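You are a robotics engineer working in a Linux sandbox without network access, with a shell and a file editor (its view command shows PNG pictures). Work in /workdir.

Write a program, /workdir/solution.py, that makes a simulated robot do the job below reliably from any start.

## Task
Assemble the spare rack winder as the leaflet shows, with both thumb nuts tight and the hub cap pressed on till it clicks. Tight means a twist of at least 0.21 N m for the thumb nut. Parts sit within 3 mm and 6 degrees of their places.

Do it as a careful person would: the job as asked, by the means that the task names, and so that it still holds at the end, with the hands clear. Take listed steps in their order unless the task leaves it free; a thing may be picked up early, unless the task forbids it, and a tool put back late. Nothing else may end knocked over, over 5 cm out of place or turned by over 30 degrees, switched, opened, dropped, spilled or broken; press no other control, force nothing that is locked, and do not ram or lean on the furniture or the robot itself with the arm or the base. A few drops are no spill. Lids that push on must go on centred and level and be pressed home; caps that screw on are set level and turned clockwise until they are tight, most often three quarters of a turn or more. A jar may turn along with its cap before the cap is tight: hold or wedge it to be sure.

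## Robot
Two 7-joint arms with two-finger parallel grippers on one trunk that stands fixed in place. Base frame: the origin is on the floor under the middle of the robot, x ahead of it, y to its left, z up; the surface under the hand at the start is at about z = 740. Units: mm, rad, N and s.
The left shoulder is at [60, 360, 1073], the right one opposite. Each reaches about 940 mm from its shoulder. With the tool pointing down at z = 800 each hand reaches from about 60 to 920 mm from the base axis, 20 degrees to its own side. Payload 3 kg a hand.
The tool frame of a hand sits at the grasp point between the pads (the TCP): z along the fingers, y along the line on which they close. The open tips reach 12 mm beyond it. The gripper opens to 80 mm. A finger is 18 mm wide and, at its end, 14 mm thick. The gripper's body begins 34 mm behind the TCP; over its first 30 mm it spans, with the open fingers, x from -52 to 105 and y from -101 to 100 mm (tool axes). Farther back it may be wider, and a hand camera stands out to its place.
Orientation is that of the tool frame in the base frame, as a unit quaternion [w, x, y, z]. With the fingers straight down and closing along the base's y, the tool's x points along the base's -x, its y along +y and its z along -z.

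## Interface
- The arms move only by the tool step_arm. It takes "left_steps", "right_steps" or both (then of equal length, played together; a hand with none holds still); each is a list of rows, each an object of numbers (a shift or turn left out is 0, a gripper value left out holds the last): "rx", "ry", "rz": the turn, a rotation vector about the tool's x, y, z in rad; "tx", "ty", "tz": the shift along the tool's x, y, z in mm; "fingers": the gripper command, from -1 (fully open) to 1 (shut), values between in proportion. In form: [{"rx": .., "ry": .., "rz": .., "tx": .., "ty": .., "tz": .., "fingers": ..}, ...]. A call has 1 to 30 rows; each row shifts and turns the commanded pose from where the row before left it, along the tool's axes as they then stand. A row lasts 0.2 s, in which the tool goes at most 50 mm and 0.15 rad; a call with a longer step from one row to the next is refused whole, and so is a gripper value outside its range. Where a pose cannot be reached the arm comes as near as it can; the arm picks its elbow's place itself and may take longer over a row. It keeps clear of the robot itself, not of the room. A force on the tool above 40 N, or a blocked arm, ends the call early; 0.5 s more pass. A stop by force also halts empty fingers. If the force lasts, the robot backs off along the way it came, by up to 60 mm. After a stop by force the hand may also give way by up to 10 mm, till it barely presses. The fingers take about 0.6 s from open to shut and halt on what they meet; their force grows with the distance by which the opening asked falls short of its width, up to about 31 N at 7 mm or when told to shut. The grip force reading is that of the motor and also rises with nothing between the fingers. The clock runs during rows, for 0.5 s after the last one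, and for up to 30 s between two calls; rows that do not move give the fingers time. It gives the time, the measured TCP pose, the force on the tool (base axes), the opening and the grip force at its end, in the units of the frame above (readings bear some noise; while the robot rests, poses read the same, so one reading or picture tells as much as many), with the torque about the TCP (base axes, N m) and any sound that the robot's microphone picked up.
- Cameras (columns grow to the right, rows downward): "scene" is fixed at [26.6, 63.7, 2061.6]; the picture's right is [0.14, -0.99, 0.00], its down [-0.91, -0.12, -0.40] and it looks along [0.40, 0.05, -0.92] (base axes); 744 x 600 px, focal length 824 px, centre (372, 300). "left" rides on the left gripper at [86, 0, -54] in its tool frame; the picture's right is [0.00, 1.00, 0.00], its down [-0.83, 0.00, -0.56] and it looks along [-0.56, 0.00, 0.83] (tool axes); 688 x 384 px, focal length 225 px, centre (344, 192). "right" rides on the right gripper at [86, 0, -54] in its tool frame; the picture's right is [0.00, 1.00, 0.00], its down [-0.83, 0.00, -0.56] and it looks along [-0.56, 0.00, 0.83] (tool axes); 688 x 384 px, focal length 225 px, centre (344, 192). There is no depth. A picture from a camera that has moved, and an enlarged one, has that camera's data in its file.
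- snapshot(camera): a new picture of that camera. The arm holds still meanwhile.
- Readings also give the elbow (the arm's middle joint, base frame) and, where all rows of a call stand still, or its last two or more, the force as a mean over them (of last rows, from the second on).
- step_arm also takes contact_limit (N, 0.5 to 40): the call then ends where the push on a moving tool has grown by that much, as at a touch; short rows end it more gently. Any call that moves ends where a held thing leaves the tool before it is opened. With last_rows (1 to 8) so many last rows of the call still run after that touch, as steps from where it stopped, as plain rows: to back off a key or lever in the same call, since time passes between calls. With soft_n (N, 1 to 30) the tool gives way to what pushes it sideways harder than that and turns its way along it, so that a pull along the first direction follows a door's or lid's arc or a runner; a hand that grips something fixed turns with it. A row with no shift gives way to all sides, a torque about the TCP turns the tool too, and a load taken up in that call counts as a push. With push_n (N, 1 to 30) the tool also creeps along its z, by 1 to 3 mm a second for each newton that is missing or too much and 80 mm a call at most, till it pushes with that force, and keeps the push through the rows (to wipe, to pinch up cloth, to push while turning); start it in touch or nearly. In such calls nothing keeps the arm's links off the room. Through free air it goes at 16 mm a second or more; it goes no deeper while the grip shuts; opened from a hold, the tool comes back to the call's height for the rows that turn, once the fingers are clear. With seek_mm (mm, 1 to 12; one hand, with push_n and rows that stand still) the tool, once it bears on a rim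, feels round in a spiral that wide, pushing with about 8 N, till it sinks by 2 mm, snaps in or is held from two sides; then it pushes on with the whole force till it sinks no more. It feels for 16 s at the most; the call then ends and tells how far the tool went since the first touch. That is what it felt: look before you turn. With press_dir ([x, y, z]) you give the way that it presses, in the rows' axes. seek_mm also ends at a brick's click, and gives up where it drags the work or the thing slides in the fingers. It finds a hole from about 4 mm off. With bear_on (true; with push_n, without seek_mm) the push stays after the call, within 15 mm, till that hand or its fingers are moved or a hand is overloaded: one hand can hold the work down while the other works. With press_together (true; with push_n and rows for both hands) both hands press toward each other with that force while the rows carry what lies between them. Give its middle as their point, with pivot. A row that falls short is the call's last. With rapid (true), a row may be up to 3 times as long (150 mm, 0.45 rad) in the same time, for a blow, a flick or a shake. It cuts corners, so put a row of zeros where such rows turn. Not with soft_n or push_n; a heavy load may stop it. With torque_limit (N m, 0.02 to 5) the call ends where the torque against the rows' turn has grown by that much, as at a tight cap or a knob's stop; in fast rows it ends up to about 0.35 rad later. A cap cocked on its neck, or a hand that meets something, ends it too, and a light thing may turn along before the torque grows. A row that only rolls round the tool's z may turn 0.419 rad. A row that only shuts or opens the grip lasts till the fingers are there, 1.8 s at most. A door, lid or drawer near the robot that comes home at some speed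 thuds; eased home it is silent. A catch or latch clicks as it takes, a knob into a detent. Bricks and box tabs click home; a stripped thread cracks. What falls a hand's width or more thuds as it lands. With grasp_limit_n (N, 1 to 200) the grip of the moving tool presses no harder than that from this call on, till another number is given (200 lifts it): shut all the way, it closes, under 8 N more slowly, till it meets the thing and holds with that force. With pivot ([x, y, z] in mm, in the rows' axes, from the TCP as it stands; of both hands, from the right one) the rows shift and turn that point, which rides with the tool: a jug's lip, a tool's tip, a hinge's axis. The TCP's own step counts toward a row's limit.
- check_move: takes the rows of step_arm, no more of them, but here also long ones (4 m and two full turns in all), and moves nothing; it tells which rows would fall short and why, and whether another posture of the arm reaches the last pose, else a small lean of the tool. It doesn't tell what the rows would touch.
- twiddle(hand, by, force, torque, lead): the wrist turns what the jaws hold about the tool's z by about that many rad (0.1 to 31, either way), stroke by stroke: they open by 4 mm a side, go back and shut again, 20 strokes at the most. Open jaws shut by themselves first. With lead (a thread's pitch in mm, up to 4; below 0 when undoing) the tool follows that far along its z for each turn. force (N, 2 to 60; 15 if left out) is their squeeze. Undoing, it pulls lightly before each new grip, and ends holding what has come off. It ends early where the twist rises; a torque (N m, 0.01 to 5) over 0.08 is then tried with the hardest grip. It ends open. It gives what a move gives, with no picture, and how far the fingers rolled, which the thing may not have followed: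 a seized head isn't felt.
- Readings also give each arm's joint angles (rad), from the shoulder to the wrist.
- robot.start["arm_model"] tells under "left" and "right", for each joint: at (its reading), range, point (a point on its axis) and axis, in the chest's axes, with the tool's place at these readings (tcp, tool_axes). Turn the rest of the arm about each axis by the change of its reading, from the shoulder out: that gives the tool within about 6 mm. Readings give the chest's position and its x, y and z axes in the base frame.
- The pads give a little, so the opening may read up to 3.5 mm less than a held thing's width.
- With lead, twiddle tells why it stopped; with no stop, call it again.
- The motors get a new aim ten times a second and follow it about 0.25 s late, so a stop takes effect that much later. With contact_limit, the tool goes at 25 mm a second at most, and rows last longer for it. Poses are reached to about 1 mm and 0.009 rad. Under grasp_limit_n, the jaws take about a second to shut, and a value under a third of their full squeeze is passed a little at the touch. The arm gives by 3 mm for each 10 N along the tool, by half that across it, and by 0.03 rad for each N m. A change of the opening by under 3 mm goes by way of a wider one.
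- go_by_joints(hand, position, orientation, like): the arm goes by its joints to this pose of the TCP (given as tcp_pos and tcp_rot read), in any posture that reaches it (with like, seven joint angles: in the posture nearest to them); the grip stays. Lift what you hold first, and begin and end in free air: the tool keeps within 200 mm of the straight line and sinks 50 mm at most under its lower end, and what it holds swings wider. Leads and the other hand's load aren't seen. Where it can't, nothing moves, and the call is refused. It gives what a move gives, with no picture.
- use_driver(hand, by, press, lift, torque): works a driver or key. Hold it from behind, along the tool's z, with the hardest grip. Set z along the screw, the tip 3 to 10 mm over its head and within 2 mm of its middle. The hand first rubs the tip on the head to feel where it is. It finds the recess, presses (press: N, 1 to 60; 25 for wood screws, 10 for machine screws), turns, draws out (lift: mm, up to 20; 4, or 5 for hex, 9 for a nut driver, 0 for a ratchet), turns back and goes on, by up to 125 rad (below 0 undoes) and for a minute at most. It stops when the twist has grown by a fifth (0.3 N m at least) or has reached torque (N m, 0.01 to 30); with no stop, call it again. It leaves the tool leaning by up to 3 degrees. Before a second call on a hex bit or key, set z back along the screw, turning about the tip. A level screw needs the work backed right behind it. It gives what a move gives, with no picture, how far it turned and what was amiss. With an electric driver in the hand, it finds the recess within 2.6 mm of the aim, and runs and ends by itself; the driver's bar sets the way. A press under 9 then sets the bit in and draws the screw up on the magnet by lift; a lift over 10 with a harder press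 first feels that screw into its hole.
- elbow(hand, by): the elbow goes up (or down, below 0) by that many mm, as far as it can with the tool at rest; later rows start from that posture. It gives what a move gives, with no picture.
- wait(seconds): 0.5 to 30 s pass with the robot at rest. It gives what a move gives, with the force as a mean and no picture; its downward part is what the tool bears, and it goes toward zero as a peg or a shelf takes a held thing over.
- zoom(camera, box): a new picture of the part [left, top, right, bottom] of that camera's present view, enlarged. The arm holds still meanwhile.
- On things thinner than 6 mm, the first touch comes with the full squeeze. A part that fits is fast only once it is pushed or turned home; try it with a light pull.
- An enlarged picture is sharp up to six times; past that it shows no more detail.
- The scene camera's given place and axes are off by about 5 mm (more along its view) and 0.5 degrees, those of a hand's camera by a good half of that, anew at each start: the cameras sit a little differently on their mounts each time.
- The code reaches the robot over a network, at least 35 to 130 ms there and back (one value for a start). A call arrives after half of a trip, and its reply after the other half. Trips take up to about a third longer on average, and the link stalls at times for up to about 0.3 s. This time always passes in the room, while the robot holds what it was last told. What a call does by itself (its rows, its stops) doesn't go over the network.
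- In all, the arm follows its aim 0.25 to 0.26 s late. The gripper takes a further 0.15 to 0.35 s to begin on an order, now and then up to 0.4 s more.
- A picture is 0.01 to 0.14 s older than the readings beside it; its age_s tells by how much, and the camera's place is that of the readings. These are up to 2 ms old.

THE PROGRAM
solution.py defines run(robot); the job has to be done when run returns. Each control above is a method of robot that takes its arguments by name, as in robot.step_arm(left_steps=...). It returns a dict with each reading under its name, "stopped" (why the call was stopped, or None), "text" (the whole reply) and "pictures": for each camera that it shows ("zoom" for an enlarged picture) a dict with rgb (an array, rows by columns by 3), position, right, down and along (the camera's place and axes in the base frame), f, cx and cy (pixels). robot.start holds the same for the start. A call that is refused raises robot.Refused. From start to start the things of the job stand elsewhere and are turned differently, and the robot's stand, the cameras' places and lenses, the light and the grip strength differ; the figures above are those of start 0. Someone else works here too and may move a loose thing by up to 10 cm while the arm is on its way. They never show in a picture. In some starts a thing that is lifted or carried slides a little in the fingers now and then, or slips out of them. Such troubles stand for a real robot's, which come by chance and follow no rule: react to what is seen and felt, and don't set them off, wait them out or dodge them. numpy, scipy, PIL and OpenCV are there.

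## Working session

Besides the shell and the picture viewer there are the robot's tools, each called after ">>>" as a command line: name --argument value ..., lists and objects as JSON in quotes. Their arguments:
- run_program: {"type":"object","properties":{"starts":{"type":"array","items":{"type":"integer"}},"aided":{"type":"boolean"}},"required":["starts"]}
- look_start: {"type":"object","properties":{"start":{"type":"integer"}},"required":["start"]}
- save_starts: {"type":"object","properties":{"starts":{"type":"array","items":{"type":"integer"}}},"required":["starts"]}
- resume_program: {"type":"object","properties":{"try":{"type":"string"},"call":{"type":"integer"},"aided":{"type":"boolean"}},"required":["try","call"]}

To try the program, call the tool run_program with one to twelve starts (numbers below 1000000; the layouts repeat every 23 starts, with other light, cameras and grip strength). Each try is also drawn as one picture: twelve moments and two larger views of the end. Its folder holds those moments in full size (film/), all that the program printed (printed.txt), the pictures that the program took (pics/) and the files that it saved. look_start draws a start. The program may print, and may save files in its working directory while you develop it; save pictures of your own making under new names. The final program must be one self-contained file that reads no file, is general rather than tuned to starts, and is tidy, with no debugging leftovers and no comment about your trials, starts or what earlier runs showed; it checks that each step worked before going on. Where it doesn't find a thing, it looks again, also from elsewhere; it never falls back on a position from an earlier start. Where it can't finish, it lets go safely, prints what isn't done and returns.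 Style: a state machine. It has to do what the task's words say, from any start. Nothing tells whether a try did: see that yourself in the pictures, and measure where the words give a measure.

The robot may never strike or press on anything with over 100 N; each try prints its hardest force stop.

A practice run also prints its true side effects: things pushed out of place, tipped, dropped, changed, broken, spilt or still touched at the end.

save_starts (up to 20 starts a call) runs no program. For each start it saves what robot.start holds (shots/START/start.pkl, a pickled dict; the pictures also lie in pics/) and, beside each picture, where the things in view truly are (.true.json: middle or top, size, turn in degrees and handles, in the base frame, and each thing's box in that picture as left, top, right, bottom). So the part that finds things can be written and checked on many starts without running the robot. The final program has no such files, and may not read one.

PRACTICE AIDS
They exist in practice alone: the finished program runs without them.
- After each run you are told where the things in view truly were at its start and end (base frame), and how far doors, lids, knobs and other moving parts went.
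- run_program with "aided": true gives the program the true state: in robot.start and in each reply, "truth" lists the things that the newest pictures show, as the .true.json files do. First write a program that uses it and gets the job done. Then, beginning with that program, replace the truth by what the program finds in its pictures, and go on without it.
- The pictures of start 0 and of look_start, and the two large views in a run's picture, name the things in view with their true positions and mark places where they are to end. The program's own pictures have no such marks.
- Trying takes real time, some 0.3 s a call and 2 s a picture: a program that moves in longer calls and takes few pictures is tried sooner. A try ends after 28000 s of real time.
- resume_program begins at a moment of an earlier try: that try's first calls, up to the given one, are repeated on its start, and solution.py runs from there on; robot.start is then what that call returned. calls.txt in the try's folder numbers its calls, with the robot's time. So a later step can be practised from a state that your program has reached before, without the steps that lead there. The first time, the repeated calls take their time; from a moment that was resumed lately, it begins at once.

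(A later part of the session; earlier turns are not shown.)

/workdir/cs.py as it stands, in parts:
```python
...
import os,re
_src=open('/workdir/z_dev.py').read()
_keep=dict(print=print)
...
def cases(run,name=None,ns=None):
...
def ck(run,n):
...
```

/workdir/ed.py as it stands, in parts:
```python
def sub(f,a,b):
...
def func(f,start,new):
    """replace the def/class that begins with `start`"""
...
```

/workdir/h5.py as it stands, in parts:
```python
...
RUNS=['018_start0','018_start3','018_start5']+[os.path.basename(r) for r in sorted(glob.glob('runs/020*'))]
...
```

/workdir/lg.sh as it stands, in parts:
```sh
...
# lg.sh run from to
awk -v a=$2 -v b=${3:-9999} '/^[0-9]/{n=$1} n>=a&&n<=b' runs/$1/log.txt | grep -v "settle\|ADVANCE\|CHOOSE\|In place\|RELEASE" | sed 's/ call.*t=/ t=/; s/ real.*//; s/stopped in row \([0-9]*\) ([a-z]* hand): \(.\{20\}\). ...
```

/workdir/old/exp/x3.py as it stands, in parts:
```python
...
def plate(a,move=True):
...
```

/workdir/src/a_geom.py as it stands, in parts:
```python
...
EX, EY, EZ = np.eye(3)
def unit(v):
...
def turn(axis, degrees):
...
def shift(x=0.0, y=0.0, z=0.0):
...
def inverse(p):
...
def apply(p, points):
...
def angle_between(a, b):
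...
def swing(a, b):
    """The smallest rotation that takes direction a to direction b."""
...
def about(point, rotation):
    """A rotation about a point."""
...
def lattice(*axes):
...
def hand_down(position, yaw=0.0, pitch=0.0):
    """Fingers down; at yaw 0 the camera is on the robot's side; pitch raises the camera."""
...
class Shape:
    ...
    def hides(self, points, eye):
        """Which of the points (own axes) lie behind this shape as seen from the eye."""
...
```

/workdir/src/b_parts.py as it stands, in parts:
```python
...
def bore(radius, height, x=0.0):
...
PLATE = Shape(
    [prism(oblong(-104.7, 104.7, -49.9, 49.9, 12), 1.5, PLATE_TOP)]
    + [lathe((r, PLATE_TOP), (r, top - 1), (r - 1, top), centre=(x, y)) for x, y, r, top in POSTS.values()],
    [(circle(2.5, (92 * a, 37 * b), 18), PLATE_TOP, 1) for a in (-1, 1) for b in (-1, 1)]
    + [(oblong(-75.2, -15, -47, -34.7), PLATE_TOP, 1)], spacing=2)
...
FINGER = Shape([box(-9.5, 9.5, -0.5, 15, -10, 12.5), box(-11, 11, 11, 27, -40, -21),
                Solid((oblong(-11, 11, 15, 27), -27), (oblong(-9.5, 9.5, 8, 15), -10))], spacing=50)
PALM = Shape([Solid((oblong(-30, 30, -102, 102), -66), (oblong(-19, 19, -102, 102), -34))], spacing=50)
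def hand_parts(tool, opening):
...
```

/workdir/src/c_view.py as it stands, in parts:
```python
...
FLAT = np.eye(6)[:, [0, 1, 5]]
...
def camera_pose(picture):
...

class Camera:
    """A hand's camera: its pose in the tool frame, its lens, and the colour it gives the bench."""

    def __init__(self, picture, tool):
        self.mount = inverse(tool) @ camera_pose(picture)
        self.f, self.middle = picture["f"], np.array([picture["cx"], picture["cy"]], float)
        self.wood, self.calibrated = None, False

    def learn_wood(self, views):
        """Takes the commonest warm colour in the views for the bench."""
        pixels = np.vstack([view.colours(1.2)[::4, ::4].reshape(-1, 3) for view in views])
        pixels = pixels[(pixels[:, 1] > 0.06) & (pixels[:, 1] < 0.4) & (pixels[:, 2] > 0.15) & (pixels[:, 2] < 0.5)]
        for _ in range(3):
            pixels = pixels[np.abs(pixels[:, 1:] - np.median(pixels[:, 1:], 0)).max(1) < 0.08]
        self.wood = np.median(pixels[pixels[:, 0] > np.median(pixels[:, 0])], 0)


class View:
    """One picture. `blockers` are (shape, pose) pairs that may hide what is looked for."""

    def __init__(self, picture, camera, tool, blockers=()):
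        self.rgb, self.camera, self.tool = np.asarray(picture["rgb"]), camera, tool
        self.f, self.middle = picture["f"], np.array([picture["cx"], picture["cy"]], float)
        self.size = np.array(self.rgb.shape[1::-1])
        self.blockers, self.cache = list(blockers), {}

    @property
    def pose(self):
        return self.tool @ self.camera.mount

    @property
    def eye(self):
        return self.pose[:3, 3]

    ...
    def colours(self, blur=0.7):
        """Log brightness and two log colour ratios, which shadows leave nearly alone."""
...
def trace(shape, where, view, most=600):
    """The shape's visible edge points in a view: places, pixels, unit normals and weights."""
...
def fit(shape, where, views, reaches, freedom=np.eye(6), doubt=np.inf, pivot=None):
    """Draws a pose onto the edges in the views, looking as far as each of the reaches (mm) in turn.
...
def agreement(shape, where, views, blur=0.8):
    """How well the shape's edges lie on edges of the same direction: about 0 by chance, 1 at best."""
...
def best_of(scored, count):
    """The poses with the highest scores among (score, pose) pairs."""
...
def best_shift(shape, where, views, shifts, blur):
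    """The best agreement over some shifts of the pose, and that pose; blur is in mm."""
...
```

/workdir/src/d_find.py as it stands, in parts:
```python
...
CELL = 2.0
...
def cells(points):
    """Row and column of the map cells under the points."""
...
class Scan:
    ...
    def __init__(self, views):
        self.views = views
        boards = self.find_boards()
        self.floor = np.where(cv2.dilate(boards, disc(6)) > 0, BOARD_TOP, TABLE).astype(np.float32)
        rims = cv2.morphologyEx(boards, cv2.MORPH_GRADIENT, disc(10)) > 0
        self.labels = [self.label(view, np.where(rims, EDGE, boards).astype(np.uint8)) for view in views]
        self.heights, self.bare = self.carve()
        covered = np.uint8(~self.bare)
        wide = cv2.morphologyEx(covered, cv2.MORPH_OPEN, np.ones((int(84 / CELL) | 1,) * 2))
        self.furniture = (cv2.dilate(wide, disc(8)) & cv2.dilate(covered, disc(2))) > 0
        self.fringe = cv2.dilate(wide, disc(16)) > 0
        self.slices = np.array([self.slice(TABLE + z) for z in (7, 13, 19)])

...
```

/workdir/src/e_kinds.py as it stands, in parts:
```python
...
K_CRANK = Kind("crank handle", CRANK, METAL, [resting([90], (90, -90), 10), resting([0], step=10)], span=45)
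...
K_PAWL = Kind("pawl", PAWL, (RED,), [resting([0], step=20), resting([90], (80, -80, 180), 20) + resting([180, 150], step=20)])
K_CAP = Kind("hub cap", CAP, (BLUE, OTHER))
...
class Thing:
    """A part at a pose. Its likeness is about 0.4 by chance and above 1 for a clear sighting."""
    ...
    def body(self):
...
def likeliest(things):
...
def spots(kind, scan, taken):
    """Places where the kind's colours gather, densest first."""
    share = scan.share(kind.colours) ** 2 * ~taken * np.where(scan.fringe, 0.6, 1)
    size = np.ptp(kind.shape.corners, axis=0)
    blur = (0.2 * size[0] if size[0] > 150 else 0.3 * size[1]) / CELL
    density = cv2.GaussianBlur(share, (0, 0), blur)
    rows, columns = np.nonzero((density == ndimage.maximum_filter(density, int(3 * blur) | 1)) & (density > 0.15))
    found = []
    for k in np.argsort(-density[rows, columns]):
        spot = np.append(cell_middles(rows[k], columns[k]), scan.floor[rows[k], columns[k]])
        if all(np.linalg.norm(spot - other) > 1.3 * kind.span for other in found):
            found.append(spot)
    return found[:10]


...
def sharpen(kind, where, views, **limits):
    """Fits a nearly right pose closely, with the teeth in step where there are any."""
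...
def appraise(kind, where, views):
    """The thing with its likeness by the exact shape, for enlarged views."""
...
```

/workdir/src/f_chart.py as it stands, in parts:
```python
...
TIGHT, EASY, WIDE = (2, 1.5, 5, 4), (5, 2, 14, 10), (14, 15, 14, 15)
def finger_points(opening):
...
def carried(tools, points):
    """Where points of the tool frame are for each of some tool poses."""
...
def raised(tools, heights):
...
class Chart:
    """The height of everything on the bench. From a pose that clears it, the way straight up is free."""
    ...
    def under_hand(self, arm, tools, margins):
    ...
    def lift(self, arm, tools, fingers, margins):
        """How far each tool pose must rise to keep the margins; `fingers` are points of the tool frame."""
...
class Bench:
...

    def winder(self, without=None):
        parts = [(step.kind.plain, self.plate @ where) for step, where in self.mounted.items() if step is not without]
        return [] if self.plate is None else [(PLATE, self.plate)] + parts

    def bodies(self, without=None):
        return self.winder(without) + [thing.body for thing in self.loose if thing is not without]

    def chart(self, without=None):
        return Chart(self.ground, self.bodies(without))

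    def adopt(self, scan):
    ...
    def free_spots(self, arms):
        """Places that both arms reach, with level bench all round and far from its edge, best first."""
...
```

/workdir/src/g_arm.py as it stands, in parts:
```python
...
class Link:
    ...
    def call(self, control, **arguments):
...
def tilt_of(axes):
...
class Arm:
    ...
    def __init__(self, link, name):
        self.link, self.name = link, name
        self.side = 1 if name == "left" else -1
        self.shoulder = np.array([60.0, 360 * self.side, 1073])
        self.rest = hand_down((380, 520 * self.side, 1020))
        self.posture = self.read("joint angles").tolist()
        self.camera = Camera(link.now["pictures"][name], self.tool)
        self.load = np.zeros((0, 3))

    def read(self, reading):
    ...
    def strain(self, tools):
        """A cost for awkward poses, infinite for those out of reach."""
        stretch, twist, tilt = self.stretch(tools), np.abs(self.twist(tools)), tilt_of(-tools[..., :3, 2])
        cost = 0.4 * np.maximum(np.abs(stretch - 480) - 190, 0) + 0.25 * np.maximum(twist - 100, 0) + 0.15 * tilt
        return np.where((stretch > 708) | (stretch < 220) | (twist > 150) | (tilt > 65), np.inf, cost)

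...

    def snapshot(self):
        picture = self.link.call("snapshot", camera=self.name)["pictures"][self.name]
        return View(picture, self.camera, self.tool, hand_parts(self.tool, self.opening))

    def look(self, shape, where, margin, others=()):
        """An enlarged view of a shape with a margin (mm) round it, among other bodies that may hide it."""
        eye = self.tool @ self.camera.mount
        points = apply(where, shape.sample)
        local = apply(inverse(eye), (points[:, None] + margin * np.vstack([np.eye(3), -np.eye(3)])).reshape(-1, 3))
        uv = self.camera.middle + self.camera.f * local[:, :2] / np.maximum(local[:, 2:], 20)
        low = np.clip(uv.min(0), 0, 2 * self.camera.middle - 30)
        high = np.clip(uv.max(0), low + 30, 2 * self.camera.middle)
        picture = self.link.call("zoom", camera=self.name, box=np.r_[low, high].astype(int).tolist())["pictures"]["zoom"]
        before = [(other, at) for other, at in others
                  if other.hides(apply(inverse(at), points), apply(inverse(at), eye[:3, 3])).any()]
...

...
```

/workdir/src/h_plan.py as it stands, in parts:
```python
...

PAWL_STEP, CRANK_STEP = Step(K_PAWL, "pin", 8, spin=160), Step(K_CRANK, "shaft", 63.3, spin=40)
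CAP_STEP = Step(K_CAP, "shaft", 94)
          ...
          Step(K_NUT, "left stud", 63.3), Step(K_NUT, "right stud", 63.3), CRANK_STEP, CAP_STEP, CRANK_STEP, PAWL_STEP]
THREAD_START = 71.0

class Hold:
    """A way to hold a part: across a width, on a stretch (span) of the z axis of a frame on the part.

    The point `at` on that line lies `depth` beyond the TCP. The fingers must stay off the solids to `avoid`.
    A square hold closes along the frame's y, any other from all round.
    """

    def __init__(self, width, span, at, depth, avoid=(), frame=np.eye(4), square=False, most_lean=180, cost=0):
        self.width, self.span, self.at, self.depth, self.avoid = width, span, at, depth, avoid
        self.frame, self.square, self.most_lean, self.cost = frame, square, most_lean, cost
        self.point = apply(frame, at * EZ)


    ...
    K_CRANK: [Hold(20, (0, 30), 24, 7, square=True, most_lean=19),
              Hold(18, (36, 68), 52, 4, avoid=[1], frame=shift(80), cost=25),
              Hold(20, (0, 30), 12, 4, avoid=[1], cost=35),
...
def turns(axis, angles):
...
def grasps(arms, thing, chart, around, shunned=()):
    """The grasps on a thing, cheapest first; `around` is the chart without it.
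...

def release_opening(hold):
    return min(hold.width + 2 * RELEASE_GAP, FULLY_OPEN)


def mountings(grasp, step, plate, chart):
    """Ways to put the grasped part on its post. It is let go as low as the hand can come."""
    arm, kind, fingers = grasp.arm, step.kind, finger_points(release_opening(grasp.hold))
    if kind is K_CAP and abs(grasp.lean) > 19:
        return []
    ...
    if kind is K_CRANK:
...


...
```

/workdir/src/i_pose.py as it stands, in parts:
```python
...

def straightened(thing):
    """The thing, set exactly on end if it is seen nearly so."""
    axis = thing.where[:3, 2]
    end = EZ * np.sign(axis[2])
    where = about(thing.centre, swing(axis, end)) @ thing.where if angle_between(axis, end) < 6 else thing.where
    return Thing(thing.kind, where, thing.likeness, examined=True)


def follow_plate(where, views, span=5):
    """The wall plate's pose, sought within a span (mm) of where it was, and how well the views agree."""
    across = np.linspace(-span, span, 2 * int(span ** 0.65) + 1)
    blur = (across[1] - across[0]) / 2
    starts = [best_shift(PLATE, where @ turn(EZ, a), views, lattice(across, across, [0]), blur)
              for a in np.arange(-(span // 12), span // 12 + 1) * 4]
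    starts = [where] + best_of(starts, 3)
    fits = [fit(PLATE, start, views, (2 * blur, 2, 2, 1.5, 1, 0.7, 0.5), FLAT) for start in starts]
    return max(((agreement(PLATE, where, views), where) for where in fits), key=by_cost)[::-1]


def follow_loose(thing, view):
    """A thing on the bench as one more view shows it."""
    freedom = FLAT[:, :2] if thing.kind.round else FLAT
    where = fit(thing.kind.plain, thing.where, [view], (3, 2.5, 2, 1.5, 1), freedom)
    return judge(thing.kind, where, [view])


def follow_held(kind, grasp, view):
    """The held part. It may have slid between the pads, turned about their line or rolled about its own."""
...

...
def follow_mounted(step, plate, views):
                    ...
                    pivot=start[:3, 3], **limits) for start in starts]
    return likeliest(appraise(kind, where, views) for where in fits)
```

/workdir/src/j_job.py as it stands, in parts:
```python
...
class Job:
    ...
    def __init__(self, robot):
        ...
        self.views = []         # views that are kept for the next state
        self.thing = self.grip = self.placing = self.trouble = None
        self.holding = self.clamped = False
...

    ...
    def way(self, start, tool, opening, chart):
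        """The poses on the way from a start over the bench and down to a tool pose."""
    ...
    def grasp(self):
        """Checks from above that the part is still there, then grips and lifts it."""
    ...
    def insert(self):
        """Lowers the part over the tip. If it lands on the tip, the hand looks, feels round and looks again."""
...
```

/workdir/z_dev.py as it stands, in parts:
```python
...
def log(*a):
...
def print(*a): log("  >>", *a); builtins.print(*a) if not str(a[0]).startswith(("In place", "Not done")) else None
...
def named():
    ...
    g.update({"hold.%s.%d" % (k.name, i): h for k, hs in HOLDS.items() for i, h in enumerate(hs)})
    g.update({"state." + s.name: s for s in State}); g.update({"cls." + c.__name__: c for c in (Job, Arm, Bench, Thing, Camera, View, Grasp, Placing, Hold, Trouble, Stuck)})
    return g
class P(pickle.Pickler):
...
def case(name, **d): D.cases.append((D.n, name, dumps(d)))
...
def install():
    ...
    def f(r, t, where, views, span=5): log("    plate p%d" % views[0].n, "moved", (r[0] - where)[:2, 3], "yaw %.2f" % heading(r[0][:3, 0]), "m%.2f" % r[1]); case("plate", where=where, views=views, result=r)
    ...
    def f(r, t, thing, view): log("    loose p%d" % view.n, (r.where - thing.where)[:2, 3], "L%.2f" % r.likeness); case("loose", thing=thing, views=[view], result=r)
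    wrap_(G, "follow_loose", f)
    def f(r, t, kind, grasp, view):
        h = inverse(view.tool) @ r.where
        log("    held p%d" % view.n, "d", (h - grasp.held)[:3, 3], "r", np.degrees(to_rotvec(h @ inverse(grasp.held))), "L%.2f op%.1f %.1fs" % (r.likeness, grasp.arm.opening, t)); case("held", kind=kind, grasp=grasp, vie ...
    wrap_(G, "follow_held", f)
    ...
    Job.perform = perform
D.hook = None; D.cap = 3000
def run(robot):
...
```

```bash
cd /workdir && for r in 018_start0 018_start3 018_start5 020_start11 020_start14; do echo "== $r"; awk '/^[0-9]/{c=($0~/crank handle/)} c' runs/$r/log.txt | grep "grasp\|placing\|stop\|>>\|mounted\|ADJUST\|held" | sed 's/stopped in row \([0-9]*\) ([a-z]* hand): \(.\{20\}\).*\(\[.*\[\)/r\1 \2 \3/; s/  */ /g; s/ [0-9.]*s$//' | cut -c1-120; done
```

```text
== 018_start0
 grasp left c58 lean-42 op34 h1 [ 563. -149. 765.] tilt48 tw-92 st559
 held p553 d [-0.1 0. -1.6] r [-0.6 3. -0.5] L1.11 op16.6
 placing c19 [675. -9. 858.] tilt45 tw-75 st699 part [616.5 46.4 803.3] t[-0. 0.] y-49.9
 held p557 d [-0.2 -0.1 0.2] r [-0.2 -1.2 -0.7] L0.53 op16.6
 mounted p565 [25. 0. 63.9] t[0.2 0.1] y40.3 L0.82
 >> In place: crank handle on the shaft.
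 mounted p600 [25. 0. 63.6] t[0.2 0.2] y38.0 L0.85
 >> In place: crank handle on the shaft.
== 018_start3
 grasp left c69 lean-48 op34 h1 [500. 80. 756.] tilt43 tw-125 st380
 held p1014 d [-15.2 -1.4 11.5] r [ -1.2 -16.9 -3.2] L0.61 op17.0
 placing c6 [664. 39. 858.] tilt31 tw-74 st644 part [610.8 98.4 803.3] t[ 0. -0.] y-52.1
 held p1018 d [-13.7 0.5 12. ] r [-2.6 -4. -4.4] L0.65 op17.0
 held p1020 d [ 0.2 0.1 -0.1] r [-0.4 1.2 -0.7] L0.65 op17.0
 placing c4 [670. 43. 862.] tilt28 tw-80 st655 part [612.1 98.7 803.3] t[ 0. -0.] y-52.4
 held p1023 d [ 0.1 0.1 -0.1] r [-0.3 0.4 -0.3] L0.68 op17.0
 mounted p1030 [25. 0. 63.9] t[0.2 0.2] y45.4 L0.70
176 ADJUST [crank handle on the shaft] call 1031 t=1730 real 3443
 mounted p1040 [25. 0. 62.9] t[0.1 0.1] y38.6 L1.00
 >> In place: crank handle on the shaft.
 mounted p1077 [25. 0. 62.8] t[ 0. -0.] y38.0 L0.88
 >> In place: crank handle on the shaft.
== 018_start5
 grasp right c92 lean-96 op36 h2 [527. 41. 754.] tilt6 tw-63 st519
 held p621 d [-0.2 0.3 0. ] r [ 0.6 -0.5 0.3] L0.80 op19.1
 placing c91 [403. -10. 756.] tilt6 tw-61 st397 part [400.3 -10.7 750.6] t89 y119.8
 held p624 d [-0.3 -0. 0.3] r [-0.1 0. -0.1] L0.84 op19.1
 grasp left c65 lean-48 op34 h1 [409. 86. 756.] tilt41 tw98 st451
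 >> The crank handle does not show under the hand.
 >> The crank handle is not where it seemed to be.
 grasp left c80 lean60 op36 h2 [371. -33. 756.] tilt29 tw-38 st412
 held p676 d [5.1 0.2 2.9] r [-0.1 10.6 -0.5] L0.54 op19.4
 placing c14 [623. 51. 823.] tilt50 tw101 st642 part [615.7 44.9 813.3] t[-0. 0.] y-50.9
 held p680 d [0.2 0. 1.6] r [ 0.1 3.7 -0.1] L0.83 op19.4
 stop: r3 the force on the too [624.3 51.9 857.3] [0.5 1.2 0.3]
 stop: r3 it sank and bears ag [620.1 48.7 843.2] [1. 0.1 0.6]
 mounted p690 [25. 0. 78.8] t[ 0.1 -0. ] y-1.1 L0.12
 mounted p693 [25. -0. 85.4] t[ 0. -0.] y-133.5 L0.04
 mounted p695 [ 25. 0. 101.1] t[0. 0.1] y171.0 L0.05
 >> The crank handle on the shaft does not show.
 grasp right c101 lean54 op36 h2 [769. -45. 764.] tilt30 tw-6 st616
 held p733 d [ 1. 0.2 -0.1] r [0.5 0.5 0.8] L0.78 op19.1
 placing c29 [609. 38. 827.] tilt54 tw148 st491 part [615.9 44.8 822.2] t[-0. 0.] y-51.1
 held p737 d [-1.7 0. 0.6] r [-0.4 -1.1 -0.1] L1.05 op19.1
 mounted p745 [25. 0. 63.1] t[-0.1 0.1] y95.4 L0.92
170 ADJUST [crank handle on the shaft] call 746 t=1424 real 2346
 mounted p756 [25. -0. 63.6] t[0.1 0.1] y40.6 L0.73
 >> In place: crank handle on the shaft.
 mounted p790 [25. 0. 62.] t[0.1 0.2] y40.2 L0.76
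 >> In place: crank handle on the shaft.
== 020_start11
 grasp left c68 lean54 op34 h1 [ 537. -247. 765.] tilt36 tw26 st606
 held p563 d [0. 0.3 0.1] r [-0.5 0.1 -0.2] L0.74 op16.6
 placing c19 [666. 43. 858.] tilt54 tw101 st692 part [608.5 98.4 803.3] t[-0. -0.] y-50.1
 held p567 d [-1.7 0.9 2. ] r [-4. 5.9 2. ] L0.94 op16.6
 mounted p576 [25. 0. 63.4] t[0.1 0.1] y39.9 L0.88
 >> In place: crank handle on the shaft.
 mounted p612 [25. 0. 63.] t[0. 0.1] y40.6 L0.98
 >> In place: crank handle on the shaft.
== 020_start14
 grasp left c61 lean-48 op34 h1 [613. 8. 756.] tilt42 tw-58 st549
 held p650 d [-0.2 -0.7 -0.1] r [ 0.4 -0.7 -0.5] L1.12 op16.6
 placing c39 [792. 68. 859.] tilt47 tw-25 st640 part [714.4 48.6 803.3] t[0. 0.] y9.0
 held p654 d [ 0.4 0.7 -0.9] r [0.1 0.6 0.4] L0.69 op16.6
 mounted p663 [25. 0. 64.3] t[-0.1 0.2] y101.6 L0.89
157 ADJUST [crank handle on the shaft] call 664 t=1162 real 2482
 mounted p673 [25.1 -0. 63.5] t[ 0.2 -0. ] y37.3 L1.07
 >> In place: crank handle on the shaft.
```

```bash
cd /workdir && export OMP_NUM_THREADS=1 && cat > t.py <<'E'
from h5 import *
for r in RUNS:
    L=open('runs/%s/log.txt'%r).read(); N=dict((int(n),(s,k)) for n,s,k in re.findall(r'^(\d+) (\w+) \[(\w+)',L,re.M))
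    o=[]
    for d in cases(r,['plate']):
        if N[d['n']][0]=='RELOCATE': continue
        v=d['views'][0]; _,uv,nn,w=trace(PLATE,d['where'],v)
        ev=np.linalg.eigvalsh((nn*w[:,None]).T@nn) if len(w) else [0,0]
        mv=np.linalg.norm((d['result'][0]-d['where'])[:2,3])
        if ev[0]<35 or mv>1.5 or d['result'][1]<0.55: o.append('%s/%s w%.0f,%.0f mv%.1f m%.2f'%(N[d['n']][0][:2],N[d['n']][1],ev[0],ev[1],mv,d['result'][1]))
    print(r,' | '.join(o[:14]))
E
python t.py
```

```text
018_start0 AL/cover w13,25 mv0.6 m0.81 | AL/cover w10,23 mv0.1 m0.65 | CH/thumb w28,136 mv0.7 m0.83 | AL/crank w14,30 mv0.4 m0.73 | CH/crank w30,95 mv0.2 m0.82
018_start3 AL/cover w14,25 mv0.4 m0.78 | AL/cover w11,25 mv0.2 m0.67 | AL/thumb w26,71 mv0.7 m0.60 | CH/thumb w22,117 mv0.9 m0.81 | CH/thumb w22,117 mv0.9 m0.81 | CH/thumb w22,117 mv0.6 m0.81 | CH/thumb w23,118 mv0.8 m0.81 | CH/thumb w22,117 mv1.3 m0.81 | AL/crank w24,37 mv1.4 m0.69 | AL/crank w27,48 mv0.5 m0.68 | CH/crank w30,94 mv0.5 m0.78
018_start5 AL/cover w15,25 mv0.3 m0.78 | AL/cover w11,51 mv0.1 m0.78 | AL/crank w26,83 mv0.8 m0.86
020_start1 AL/wire w23,112 mv0.7 m0.78 | AL/cover w13,25 mv0.8 m0.73 | AL/cover w10,47 mv0.4 m0.74 | SC/thumb w33,86 mv0.6 m0.72 | SC/thumb w26,69 mv0.3 m0.72 | SC/thumb w27,70 mv0.2 m0.72 | SC/thumb w28,71 mv0.0 m0.72 | SC/thumb w27,70 mv0.2 m0.71 | SC/thumb w28,72 mv0.2 m0.73 | SC/thumb w27,69 mv0.1 m0.71 | SC/thumb w27,70 mv0.3 m0.72 | SC/thumb w25,68 mv0.2 m0.70 | SC/thumb w25,67 mv0.2 m0.71 | SC/thumb w23,67 mv0.2 m0.71
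020_start11 AL/wire w35,123 mv0.2 m0.76 | IN/large w89,134 mv5.6 m0.78 | AL/cover w2,6 mv0.5 m0.41 | AL/cover w8,17 mv0.1 m0.43 | CH/thumb w35,113 mv0.1 m0.85 | AL/crank w18,43 mv0.7 m0.81 | CH/pawl w33,111 mv0.2 m0.79
020_start12 
020_start14 AL/cover w18,25 mv0.2 m0.81 | AL/cover w27,30 mv0.1 m0.77 | CH/thumb w29,140 mv0.4 m0.85 | AL/crank w10,26 mv0.8 m0.73
020_start19 AL/cover w11,48 mv0.5 m0.69 | AL/cover w10,34 mv2.1 m0.67 | IN/thumb w34,77 mv0.1 m0.80 | IN/thumb w33,76 mv0.6 m0.81 | AL/thumb w29,105 mv0.5 m0.85 | CH/thumb w26,114 mv0.7 m0.81 | AL/crank w17,31 mv0.6 m0.76 | IN/crank w18,31 mv0.3 m0.75 | IN/crank w23,38 mv0.4 m0.79 | AL/crank w18,31 mv0.3 m0.75
020_start2 AL/wire w34,114 mv0.2 m0.73 | CH/wire w79,161 mv1.7 m0.77
020_start21 AL/cover w19,25 mv0.6 m0.81 | AL/cover w31,39 mv0.4 m0.79 | SC/thumb w54,120 mv1.7 m0.72 | AL/crank w15,44 mv0.5 m0.74 | IN/crank w11,36 mv0.2 m0.76 | AL/crank w16,49 mv0.3 m0.77
020_start22 AL/wire w32,136 mv0.8 m0.77 | AL/cover w0,0 mv0.0 m0.00 | AL/cover w0,0 mv0.0 m0.00 | AL/cover w0,0 mv0.0 m0.00 | AL/cover w0,0 mv7.7 m0.83 | IN/cover w0,0 mv0.0 m0.00 | IN/cover w0,0 mv0.0 m0.00 | AL/cover w0,0 mv0.0 m0.00 | AL/cover w0,0 mv0.0 m0.00 | AL/cover w0,0 mv0.0 m0.00 | AL/cover w0,0 mv0.0 m0.00 | AL/cover w0,0 mv0.0 m0.00 | AL/cover w0,0 mv0.0 m0.00 | AL/cover w0,0 mv0.0 m0.00
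020_start4 AL/wire w28,132 mv0.2 m0.77
020_start6 
020_start7 
020_start9 AL/wire w29,137 mv0.5 m0.72 | AL/wire w26,109 mv0.3 m0.73
```

```bash
cd /workdir && export OMP_NUM_THREADS=1 && cp -r src old/src_020 && cat > e.py <<'E'
from ed import *
# --- survey
sub('d',"""        wide = cv2.morphologyEx(covered, cv2.MORPH_OPEN, np.ones((int(84 / CELL) | 1,) * 2))
""","""        size = int(84 / CELL) | 1
        wide = cv2.morphologyEx(np.pad(covered, size, constant_values=1), cv2.MORPH_OPEN, np.ones((size, size)))
        wide = wide[size:-size, size:-size]
""")
sub('e',"return found[:10]","return found[:16]")
# --- cameras
func('c','class Camera:','''
class Camera:
    """A camera: its pose in the frame that carries it, its lens, and the colour it gives the bench."""

    def __init__(self, link, name, carrier):
        picture = link.now["pictures"][name]
        self.link, self.name, self.mount = link, name, inverse(carrier) @ camera_pose(picture)
        self.f, self.middle = picture["f"], np.array([picture["cx"], picture["cy"]], float)
        self.wood, self.calibrated = None, False

    def snapshot(self, carrier, blockers):
        return View(self.link.call("snapshot", camera=self.name)["pictures"][self.name], self, carrier, blockers)

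    def zoom(self, carrier, shape, where, margin, bodies=()):
        """An enlarged view of a shape with a margin (mm) round it, among bodies that may hide it."""
        eye, points = carrier @ self.mount, apply(where, shape.sample)
        local = apply(inverse(eye), (points[:, None] + margin * np.vstack([np.eye(3), -np.eye(3)])).reshape(-1, 3))
        uv = self.middle + self.f * local[:, :2] / np.maximum(local[:, 2:], 20)
        low = np.clip(uv.min(0), 0, 2 * self.middle - 30)
        high = np.clip(uv.max(0), low + 30, 2 * self.middle)
        reply = self.link.call("zoom", camera=self.name, box=np.r_[low, high].astype(int).tolist())
        blockers = [(body, at) for body, at in bodies if body in (FINGER, PALM)
                    or body.hides(apply(inverse(at), points), apply(inverse(at), eye[:3, 3])).any()]
        return View(reply["pictures"]["zoom"], self, carrier, blockers)

    def learn_wood(self, views):
        """Takes the commonest warm colour in the views for the bench."""
        pixels = np.vstack([view.colours(1.2)[::4, ::4].reshape(-1, 3) for view in views])
        pixels = pixels[(pixels[:, 1] > 0.06) & (pixels[:, 1] < 0.4) & (pixels[:, 2] > 0.15) & (pixels[:, 2] < 0.5)]
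        for _ in range(3):
            pixels = pixels[np.abs(pixels[:, 1:] - np.median(pixels[:, 1:], 0)).max(1) < 0.08]
        self.wood = np.median(pixels[pixels[:, 0] > np.median(pixels[:, 0])], 0)
''')
sub('g',"""Camera(link.now["pictures"][name], self.tool)""","Camera(link, name, self.tool)")
func('g','    def snapshot(','''
    def snapshot(self, others=()):
        return self.camera.snapshot(self.tool, hand_parts(self.tool, self.opening) + list(others))
''')
func('g','    def look(','''
    def look(self, shape, where, margin, others=()):
        return self.camera.zoom(self.tool, shape, where, margin, hand_parts(self.tool, self.opening) + list(others))
''')
sub('g',"np.abs(stretch - 480) - 190, 0)","np.abs(stretch - 510) - 160, 0)")
# --- bench
sub('f','''    def winder(self, without=None):
        parts = [(step.kind.plain, self.plate @ where) for step, where in self.mounted.items() if step is not without]
        return [] if self.plate is None else [(PLATE, self.plate)] + parts

    def bodies(self, without=None):
        return self.winder(without) + [thing.body for thing in self.loose if thing is not without]

    def chart(self, without=None):
        return Chart(self.ground, self.bodies(without))
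''','''    def winder(self, without=()):
        parts = [(step.kind.plain, self.plate @ where) for step, where in self.mounted.items() if step not in without]
        return [] if self.plate is None else [(PLATE, self.plate)] + parts

    def bodies(self, without=()):
        return self.winder(without) + [thing.body for thing in self.loose if thing not in without]

    def chart(self, without=(), more=()):
        """The chart without some things or steps, and with more bodies."""
        return Chart(self.ground, self.bodies(without) + list(more))

    def neighbours(self, point, radius):
        """The loose things near a point, nearest first."""
        distances = {thing: np.linalg.norm((thing.centre - point)[:2]) for thing in self.loose}
        return sorted((thing for thing in self.loose if distances[thing] < radius), key=distances.get)
''')
for a in ('thing','self.thing','step'):
    try: sub('j','without=%s)'%a,'without=[%s])'%a)
    except AssertionError: print('none',a)
# --- following
func('i','def follow_plate(','''
def follow_plate(where, views, span=5):
    """The wall plate's pose, sought within a span (mm) of where it was, and how well the views agree."""
    across = np.linspace(-span, span, 2 * int(span ** 0.65) + 1)
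    blur = (across[1] - across[0]) / 2
    starts = [best_shift(PLATE, where @ turn(EZ, a), views, lattice(across, across, [0]), blur)
              for a in np.arange(-(span // 12), span // 12 + 1) * 4]
    starts = [where] + best_of(starts, 3)
    fits = [fit(PLATE, start, views, (2 * blur, 2, 2, 1.5, 1, 0.7, 0.5), FLAT) for start in starts]
    return max(((agreement(PLATE, where, views), where) for where in fits), key=by_cost)[::-1]


def is_hidden(shape, where, view):
    """Whether too few of the shape's edges can show in a view to fix its place."""
    _, _, normals, weights = trace(shape, where, view)
    return np.linalg.eigvalsh(normals.T @ (normals * weights[:, None]))[0] < 5
''')
func('i','def follow_held(','''
def follow_held(kind, grasp, views):
    """The held part. It may have slid between the pads, turned about their line or rolled about its own.

    The hand's view comes first. A further view tells the depth of a long part.
    """
    hold, near, tool = grasp.hold, views[:1], views[0].tool
    guess, closing = tool @ grasp.held, tool[:3, 1]
    across = unit(np.cross(closing, apply(guess, hold.point) - views[0].eye))
    deeper, slides = np.cross(across, closing), np.arange(-12, 12.5, 0.75)[:, None] * across

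    def own_axis(where):
        return (where @ hold.frame)[:3, 2]

    def settled(start, sights):
        axes = np.column_stack([closing, own_axis(start), np.cross(closing, own_axis(start))])
        limits = dict(freedom=block_diag(tool[:3, :3], axes), pivot=apply(start, hold.point),
                      doubt=np.array([4, 0.5, 4, 0.1, 0.05, 0.015]))
        return sharpen(kind, fit(kind.plain, start, sights, (2, 1.5, 1.5, 1), **limits), sights, **limits)

    def merit(where, sights):
        slid = np.linalg.norm(apply(where, hold.point) - apply(guess, hold.point))
        turned = angle_between(where[:3, 2], guess[:3, 2])
        return agreement(kind.shape, where, sights, 1.5) - 0.003 * slid - 0.001 * turned

    where, passes = guess, [(near, kind.plain, closing, 32, 4), (near, kind.shape, closing, 20, 4)]
    if kind in (K_PAWL, K_CRANK):
        passes.insert(0, (near, kind.plain, own_axis(guess), 88, 4))
    if len(views) > 1:
        passes += [(views, kind.shape, own_axis(guess), 40, 2), (views, kind.shape, closing, 20, 2)]
    for sights, shape, axis, most, step in passes:
        tries = [pose(depth * step * deeper) @ about(apply(where, hold.point), turn(axis, angle)) @ where
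                 for depth in range(-2, 3) for angle in range(-most, most + 1, step)]
        starts = best_of([best_shift(shape, start, sights, slides, 0.5) for start in tries], 6)
        where = max((settled(start, sights) for start in [where] + starts), key=lambda w: merit(w, sights))
    return appraise(kind, where, near)
''')
sub('i','''    return likeliest(appraise(kind, where, views) for where in fits)''',
'''    return likeliest(appraise(kind, raised(where, max(place[2, 3] - 1 - where[2, 3], 0)), views) for where in fits)''')
sub('i','''def straightened(thing):
    """The thing, set exactly on end if it is seen nearly so."""''','''def straightened(thing, slack):
    """The thing, set exactly on end if it is seen so within some degrees."""''')
sub('i',"if angle_between(axis, end) < 6 else","if angle_between(axis, end) < slack else")
# --- planning
sub('h','''PAWL_STEP, CRANK_STEP =''','''class Errand:
    """A part that is in the way, or soon will be out of reach, is only moved to a free spot of the bench."""

    def __init__(self, thing):
        self.kind, self.origin = thing.kind, thing.centre


PAWL_STEP, CRANK_STEP =''')
sub('h','''THREAD_START = 71.0

class''','''THREAD_START = 71.0


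class''')
sub('h','''    A square hold closes along the frame's y, any other from all round.
''','''    A square hold closes along the frame's y, any other from all round. It `bears` a push (N) on the bore.
''')
sub('h','''    def __init__(self, width, span, at, depth, avoid=(), frame=np.eye(4), square=False, most_lean=180, cost=0):
        self.width, self.span, self.at, self.depth, self.avoid = width, span, at, depth, avoid
        self.frame, self.square, self.most_lean, self.cost = frame, square, most_lean, cost
''','''    def __init__(self, width, span, at, depth, avoid=(), frame=np.eye(4), square=False, most_lean=180, bears=10,
                 cost=0):
        self.width, self.span, self.at, self.depth, self.avoid = width, span, at, depth, avoid
        self.frame, self.square, self.most_lean, self.bears, self.cost = frame, square, most_lean, bears, cost
''')
sub('h',"frame=shift(80), cost=25)","frame=shift(80), bears=3, cost=25)")
sub('h','''def release_opening(''','''def hardship(arms, thing, bench, without=(), more=()):
    """The cost of the cheapest grasp on a thing, were some things gone and more bodies there."""
    chart, around = (bench.chart(without, list(more) + own) for own in ([thing.body], []))
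    return min((grasp.cost for grasp in grasps(arms, thing, chart, around)), default=np.inf)


def release_opening(''')
sub('h','''    arm, kind, fingers = grasp.arm, step.kind, finger_points(release_opening(grasp.hold))
    if kind is K_CAP and abs(grasp.lean) > 19:''','''    arm, kind, fingers = grasp.arm, step.kind, finger_points(release_opening(grasp.hold))
    if isinstance(step, Errand) or kind is K_CAP and abs(grasp.lean) > 19:''')
open('/workdir/src/h_plan.py','a').write('''


# The shut fingers come down at `tool` and then go along `way`; the thing is met after a `gap`.
Nudge = namedtuple("Nudge", "cost arm tool way gap")


def leeway(thing, direction, around):
    """How far, up to 70 mm, a thing can slide before it runs into something."""
    lengths = np.arange(0, 71, 5)
    points = apply(thing.where, thing.kind.plain.sample) + lengths[:, None, None] * direction
    buried = np.clip(around.heights[cells(points)] - points[..., 2] - 2, 0, 20).mean(1)
    return lengths[np.maximum.accumulate(buried) < buried[0] + 0.4][-1]


def pushes(arm, thing, direction, length, chart, around):
    """The best way for an arm to push a thing in a direction, as a list of one or none."""
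    hands = np.array([swing(EZ, turn(EZ, side)[:3, :3] @ turn(EY, lean)[:3, 2]) @ hand_down((0, 0, 0), yaw)
                      for lean in (0, 16, 28, 40) for side in range(0, 360, 30 if lean else 360)
                      for yaw in range(0, 360, 30)])
    hands = hands[arm.strain(pose(thing.centre) @ hands) < np.inf]
    fingers, found = finger_points(0), []
    tips = carried(hands, fingers)
    lowest = tips[..., 2].min(1)
    points = apply(thing.where, thing.kind.plain.points) - thing.centre
    points = points[np.abs(points @ np.cross(EZ, direction)) < 14]
    for height in np.arange(points[:, 2].min() + 3, points[:, 2].max() - 2.5, 4)[:6] if len(hands) else ():
        rear = (points[points[:, 2] > height - 1] @ direction).min()
        front = np.where(tips[..., 2] - lowest[:, None] <= points[:, 2].max() - height, tips @ direction, -np.inf).max(1)
        tools = hands.copy()
        tools[:, :3, 3] = thing.centre + (rear - front - 4)[:, None] * direction + (height - lowest)[:, None] * EZ
        cost = arm.strain(tools) + 0.5 * (height - points[:, 2].min()) + 30 * np.abs(tools[:, 2, 1])
        cost[chart.under_hand(arm, tools, TIGHT) > 0] = np.inf
        for gone in np.linspace(0, length + 4, 6):
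            tools, cost = tools[cost < np.inf], cost[cost < np.inf]
            along = pose(gone * direction) @ tools
            cost += np.where(around.lift(arm, along, fingers, TIGHT) > 0, np.inf, 0.1 * arm.strain(along))
        found += [Nudge(c, arm, tool, (length + 4) * direction, 4) for c, tool in zip(cost, tools) if c < np.inf]
    return sorted(found, key=by_cost)[:1]


def nudges(arms, thing, bench, tried):
    """Ways to push a thing to where it is easier to take, cheapest first; `tried` are earlier directions."""
    chart, around, found = bench.chart(), bench.chart(without=[thing]), []
    aim = (bench.free_spots(arms) + [bench.plate[:3, 3] - 150 * EX])[0]
    for direction in turns(EZ, range(0, 360, 30))[:, :3, 0]:
        room = leeway(thing, direction, around)
        for length in (room, room / 2):
            options = [n for arm in arms if length >= 15 for n in pushes(arm, thing, direction, length, chart, around)]
            if options:
                there = Thing(thing.kind, pose(length * direction) @ thing.where)
                cost = min(hardship(arms, there, bench, without=[thing]), 200)
                cost += 0.4 * np.linalg.norm(there.centre - aim) + 30 * sum(way @ direction > 0.8 for way in tried)
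                found += [nudge._replace(cost=nudge.cost + cost) for nudge in options]
                break
    return sorted(found, key=by_cost)
''')
sub('z_dev.py','''    def f(r, t, kind, grasp, view):
''','''    def f(r, t, kind, grasp, views):
        view = views[0]
        if len(views) > 1: log("    scene p%d agreement %.2f" % (views[1].n, agreement(kind.shape, r.where, views[1:], 1.5)))
''')
sub('z_dev.py','case("held", kind=kind, grasp=grasp, views=[view], result=r)','case("held", kind=kind, grasp=grasp, views=views, result=r)')
sub('z_dev.py','Hold, Trouble, Stuck)','Hold, Trouble, Stuck, Errand)')
sub('z_dev.py','D.cap = 3000','D.cap = 4200')
E
python e.py && tail -c 300 src/h_plan.py && cat > n1.py <<'E'
from cs import *
def stuck():
    for r,n in [('020_start6',28),('020_start7',22),('020_start12',51),('020_start14',163)]:
        job,_=ck(r,n); yield r,job
if __name__=='__main__':
  for r,job in stuck():
    t=time.time(); N=nudges(job.arms,job.thing,job.bench,[]); print(r,job.thing.centre,'%.1fs'%(time.time()-t))
    for n in N[:6]:
        there=Thing(job.thing.kind,pose(n.way-4*unit(n.way))@job.thing.where)
        print('   c%.0f'%n.cost,n.arm.name,n.tool[:3,3].round(),'tilt %.0f'%tilt_of(-n.tool[:3,2]),'roll %.2f'%n.tool[2,1],n.way.round(),hardship(job.arms,there,job.bench,[job.thing]))
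    for nb in job.bench.neighbours(job.thing.centre,170)[1:]: print('   without',nb.kind.name,hardship(job.arms,job.thing,job.bench,[job.thing,nb]))
E
python n1.py
```

```text
there, bench, without=[thing]), 200)
                cost += 0.4 * np.linalg.norm(there.centre - aim) + 30 * sum(way @ direction > 0.8 for way in tried)
                found += [nudge._replace(cost=nudge.cost + cost) for nudge in options]
                break
    return sorted(found, key=by_cost)
020_start6 [670.05 135.65 753.24] 3.9s
   without small gear inf
   without thumb nut inf
020_start7 [828.12 182.58 745.76] 5.3s
   c218 left [844. 209. 767.] tilt 16 roll 0.14 [-37. -64.   0.] 74.06515156838346
   c250 left [857. 199. 767.] tilt 16 roll -0.14 [-64. -37.   0.] 105.6156186717355
   c304 left [814. 175. 765.] tilt 16 roll -0.00 [60. 34.  0.] 113.19384366766666
   c347 left [858. 183. 759.] tilt 16 roll -0.14 [-74.   0.   0.] inf
   c351 left [828. 210. 765.] tilt 16 roll 0.00 [ -0. -74.   0.] inf
   c365 left [861. 164. 761.] tilt 28 roll -0.23 [-16.   9.   0.] inf
   without spacer sleeve inf
   without wire drum inf
020_start12 [882.51 455.73 754.33] 7.2s
   c314 left [909. 471. 773.] tilt 28 roll -0.41 [-51. -30.   0.] 41.36781987743913
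   c321 left [911. 456. 772.] tilt 28 roll -0.47 [-59.   0.   0.] 43.88695836322921
   c360 left [883. 472. 781.] tilt 40 roll 0.32 [ -0. -54.   0.] 94.51567105500789
   c471 left [883. 400. 767.] tilt 28 roll 0.23 [ 0. 44.  0.] inf
   c473 left [873. 472. 779.] tilt 40 roll 0.32 [ 20. -34.   0.] inf
   c474 left [897. 481. 774.] tilt 28 roll -0.41 [-20. -34.   0.] inf
   without small gear inf
020_start14 [822.   -12.27 748.87] 7.0s
```

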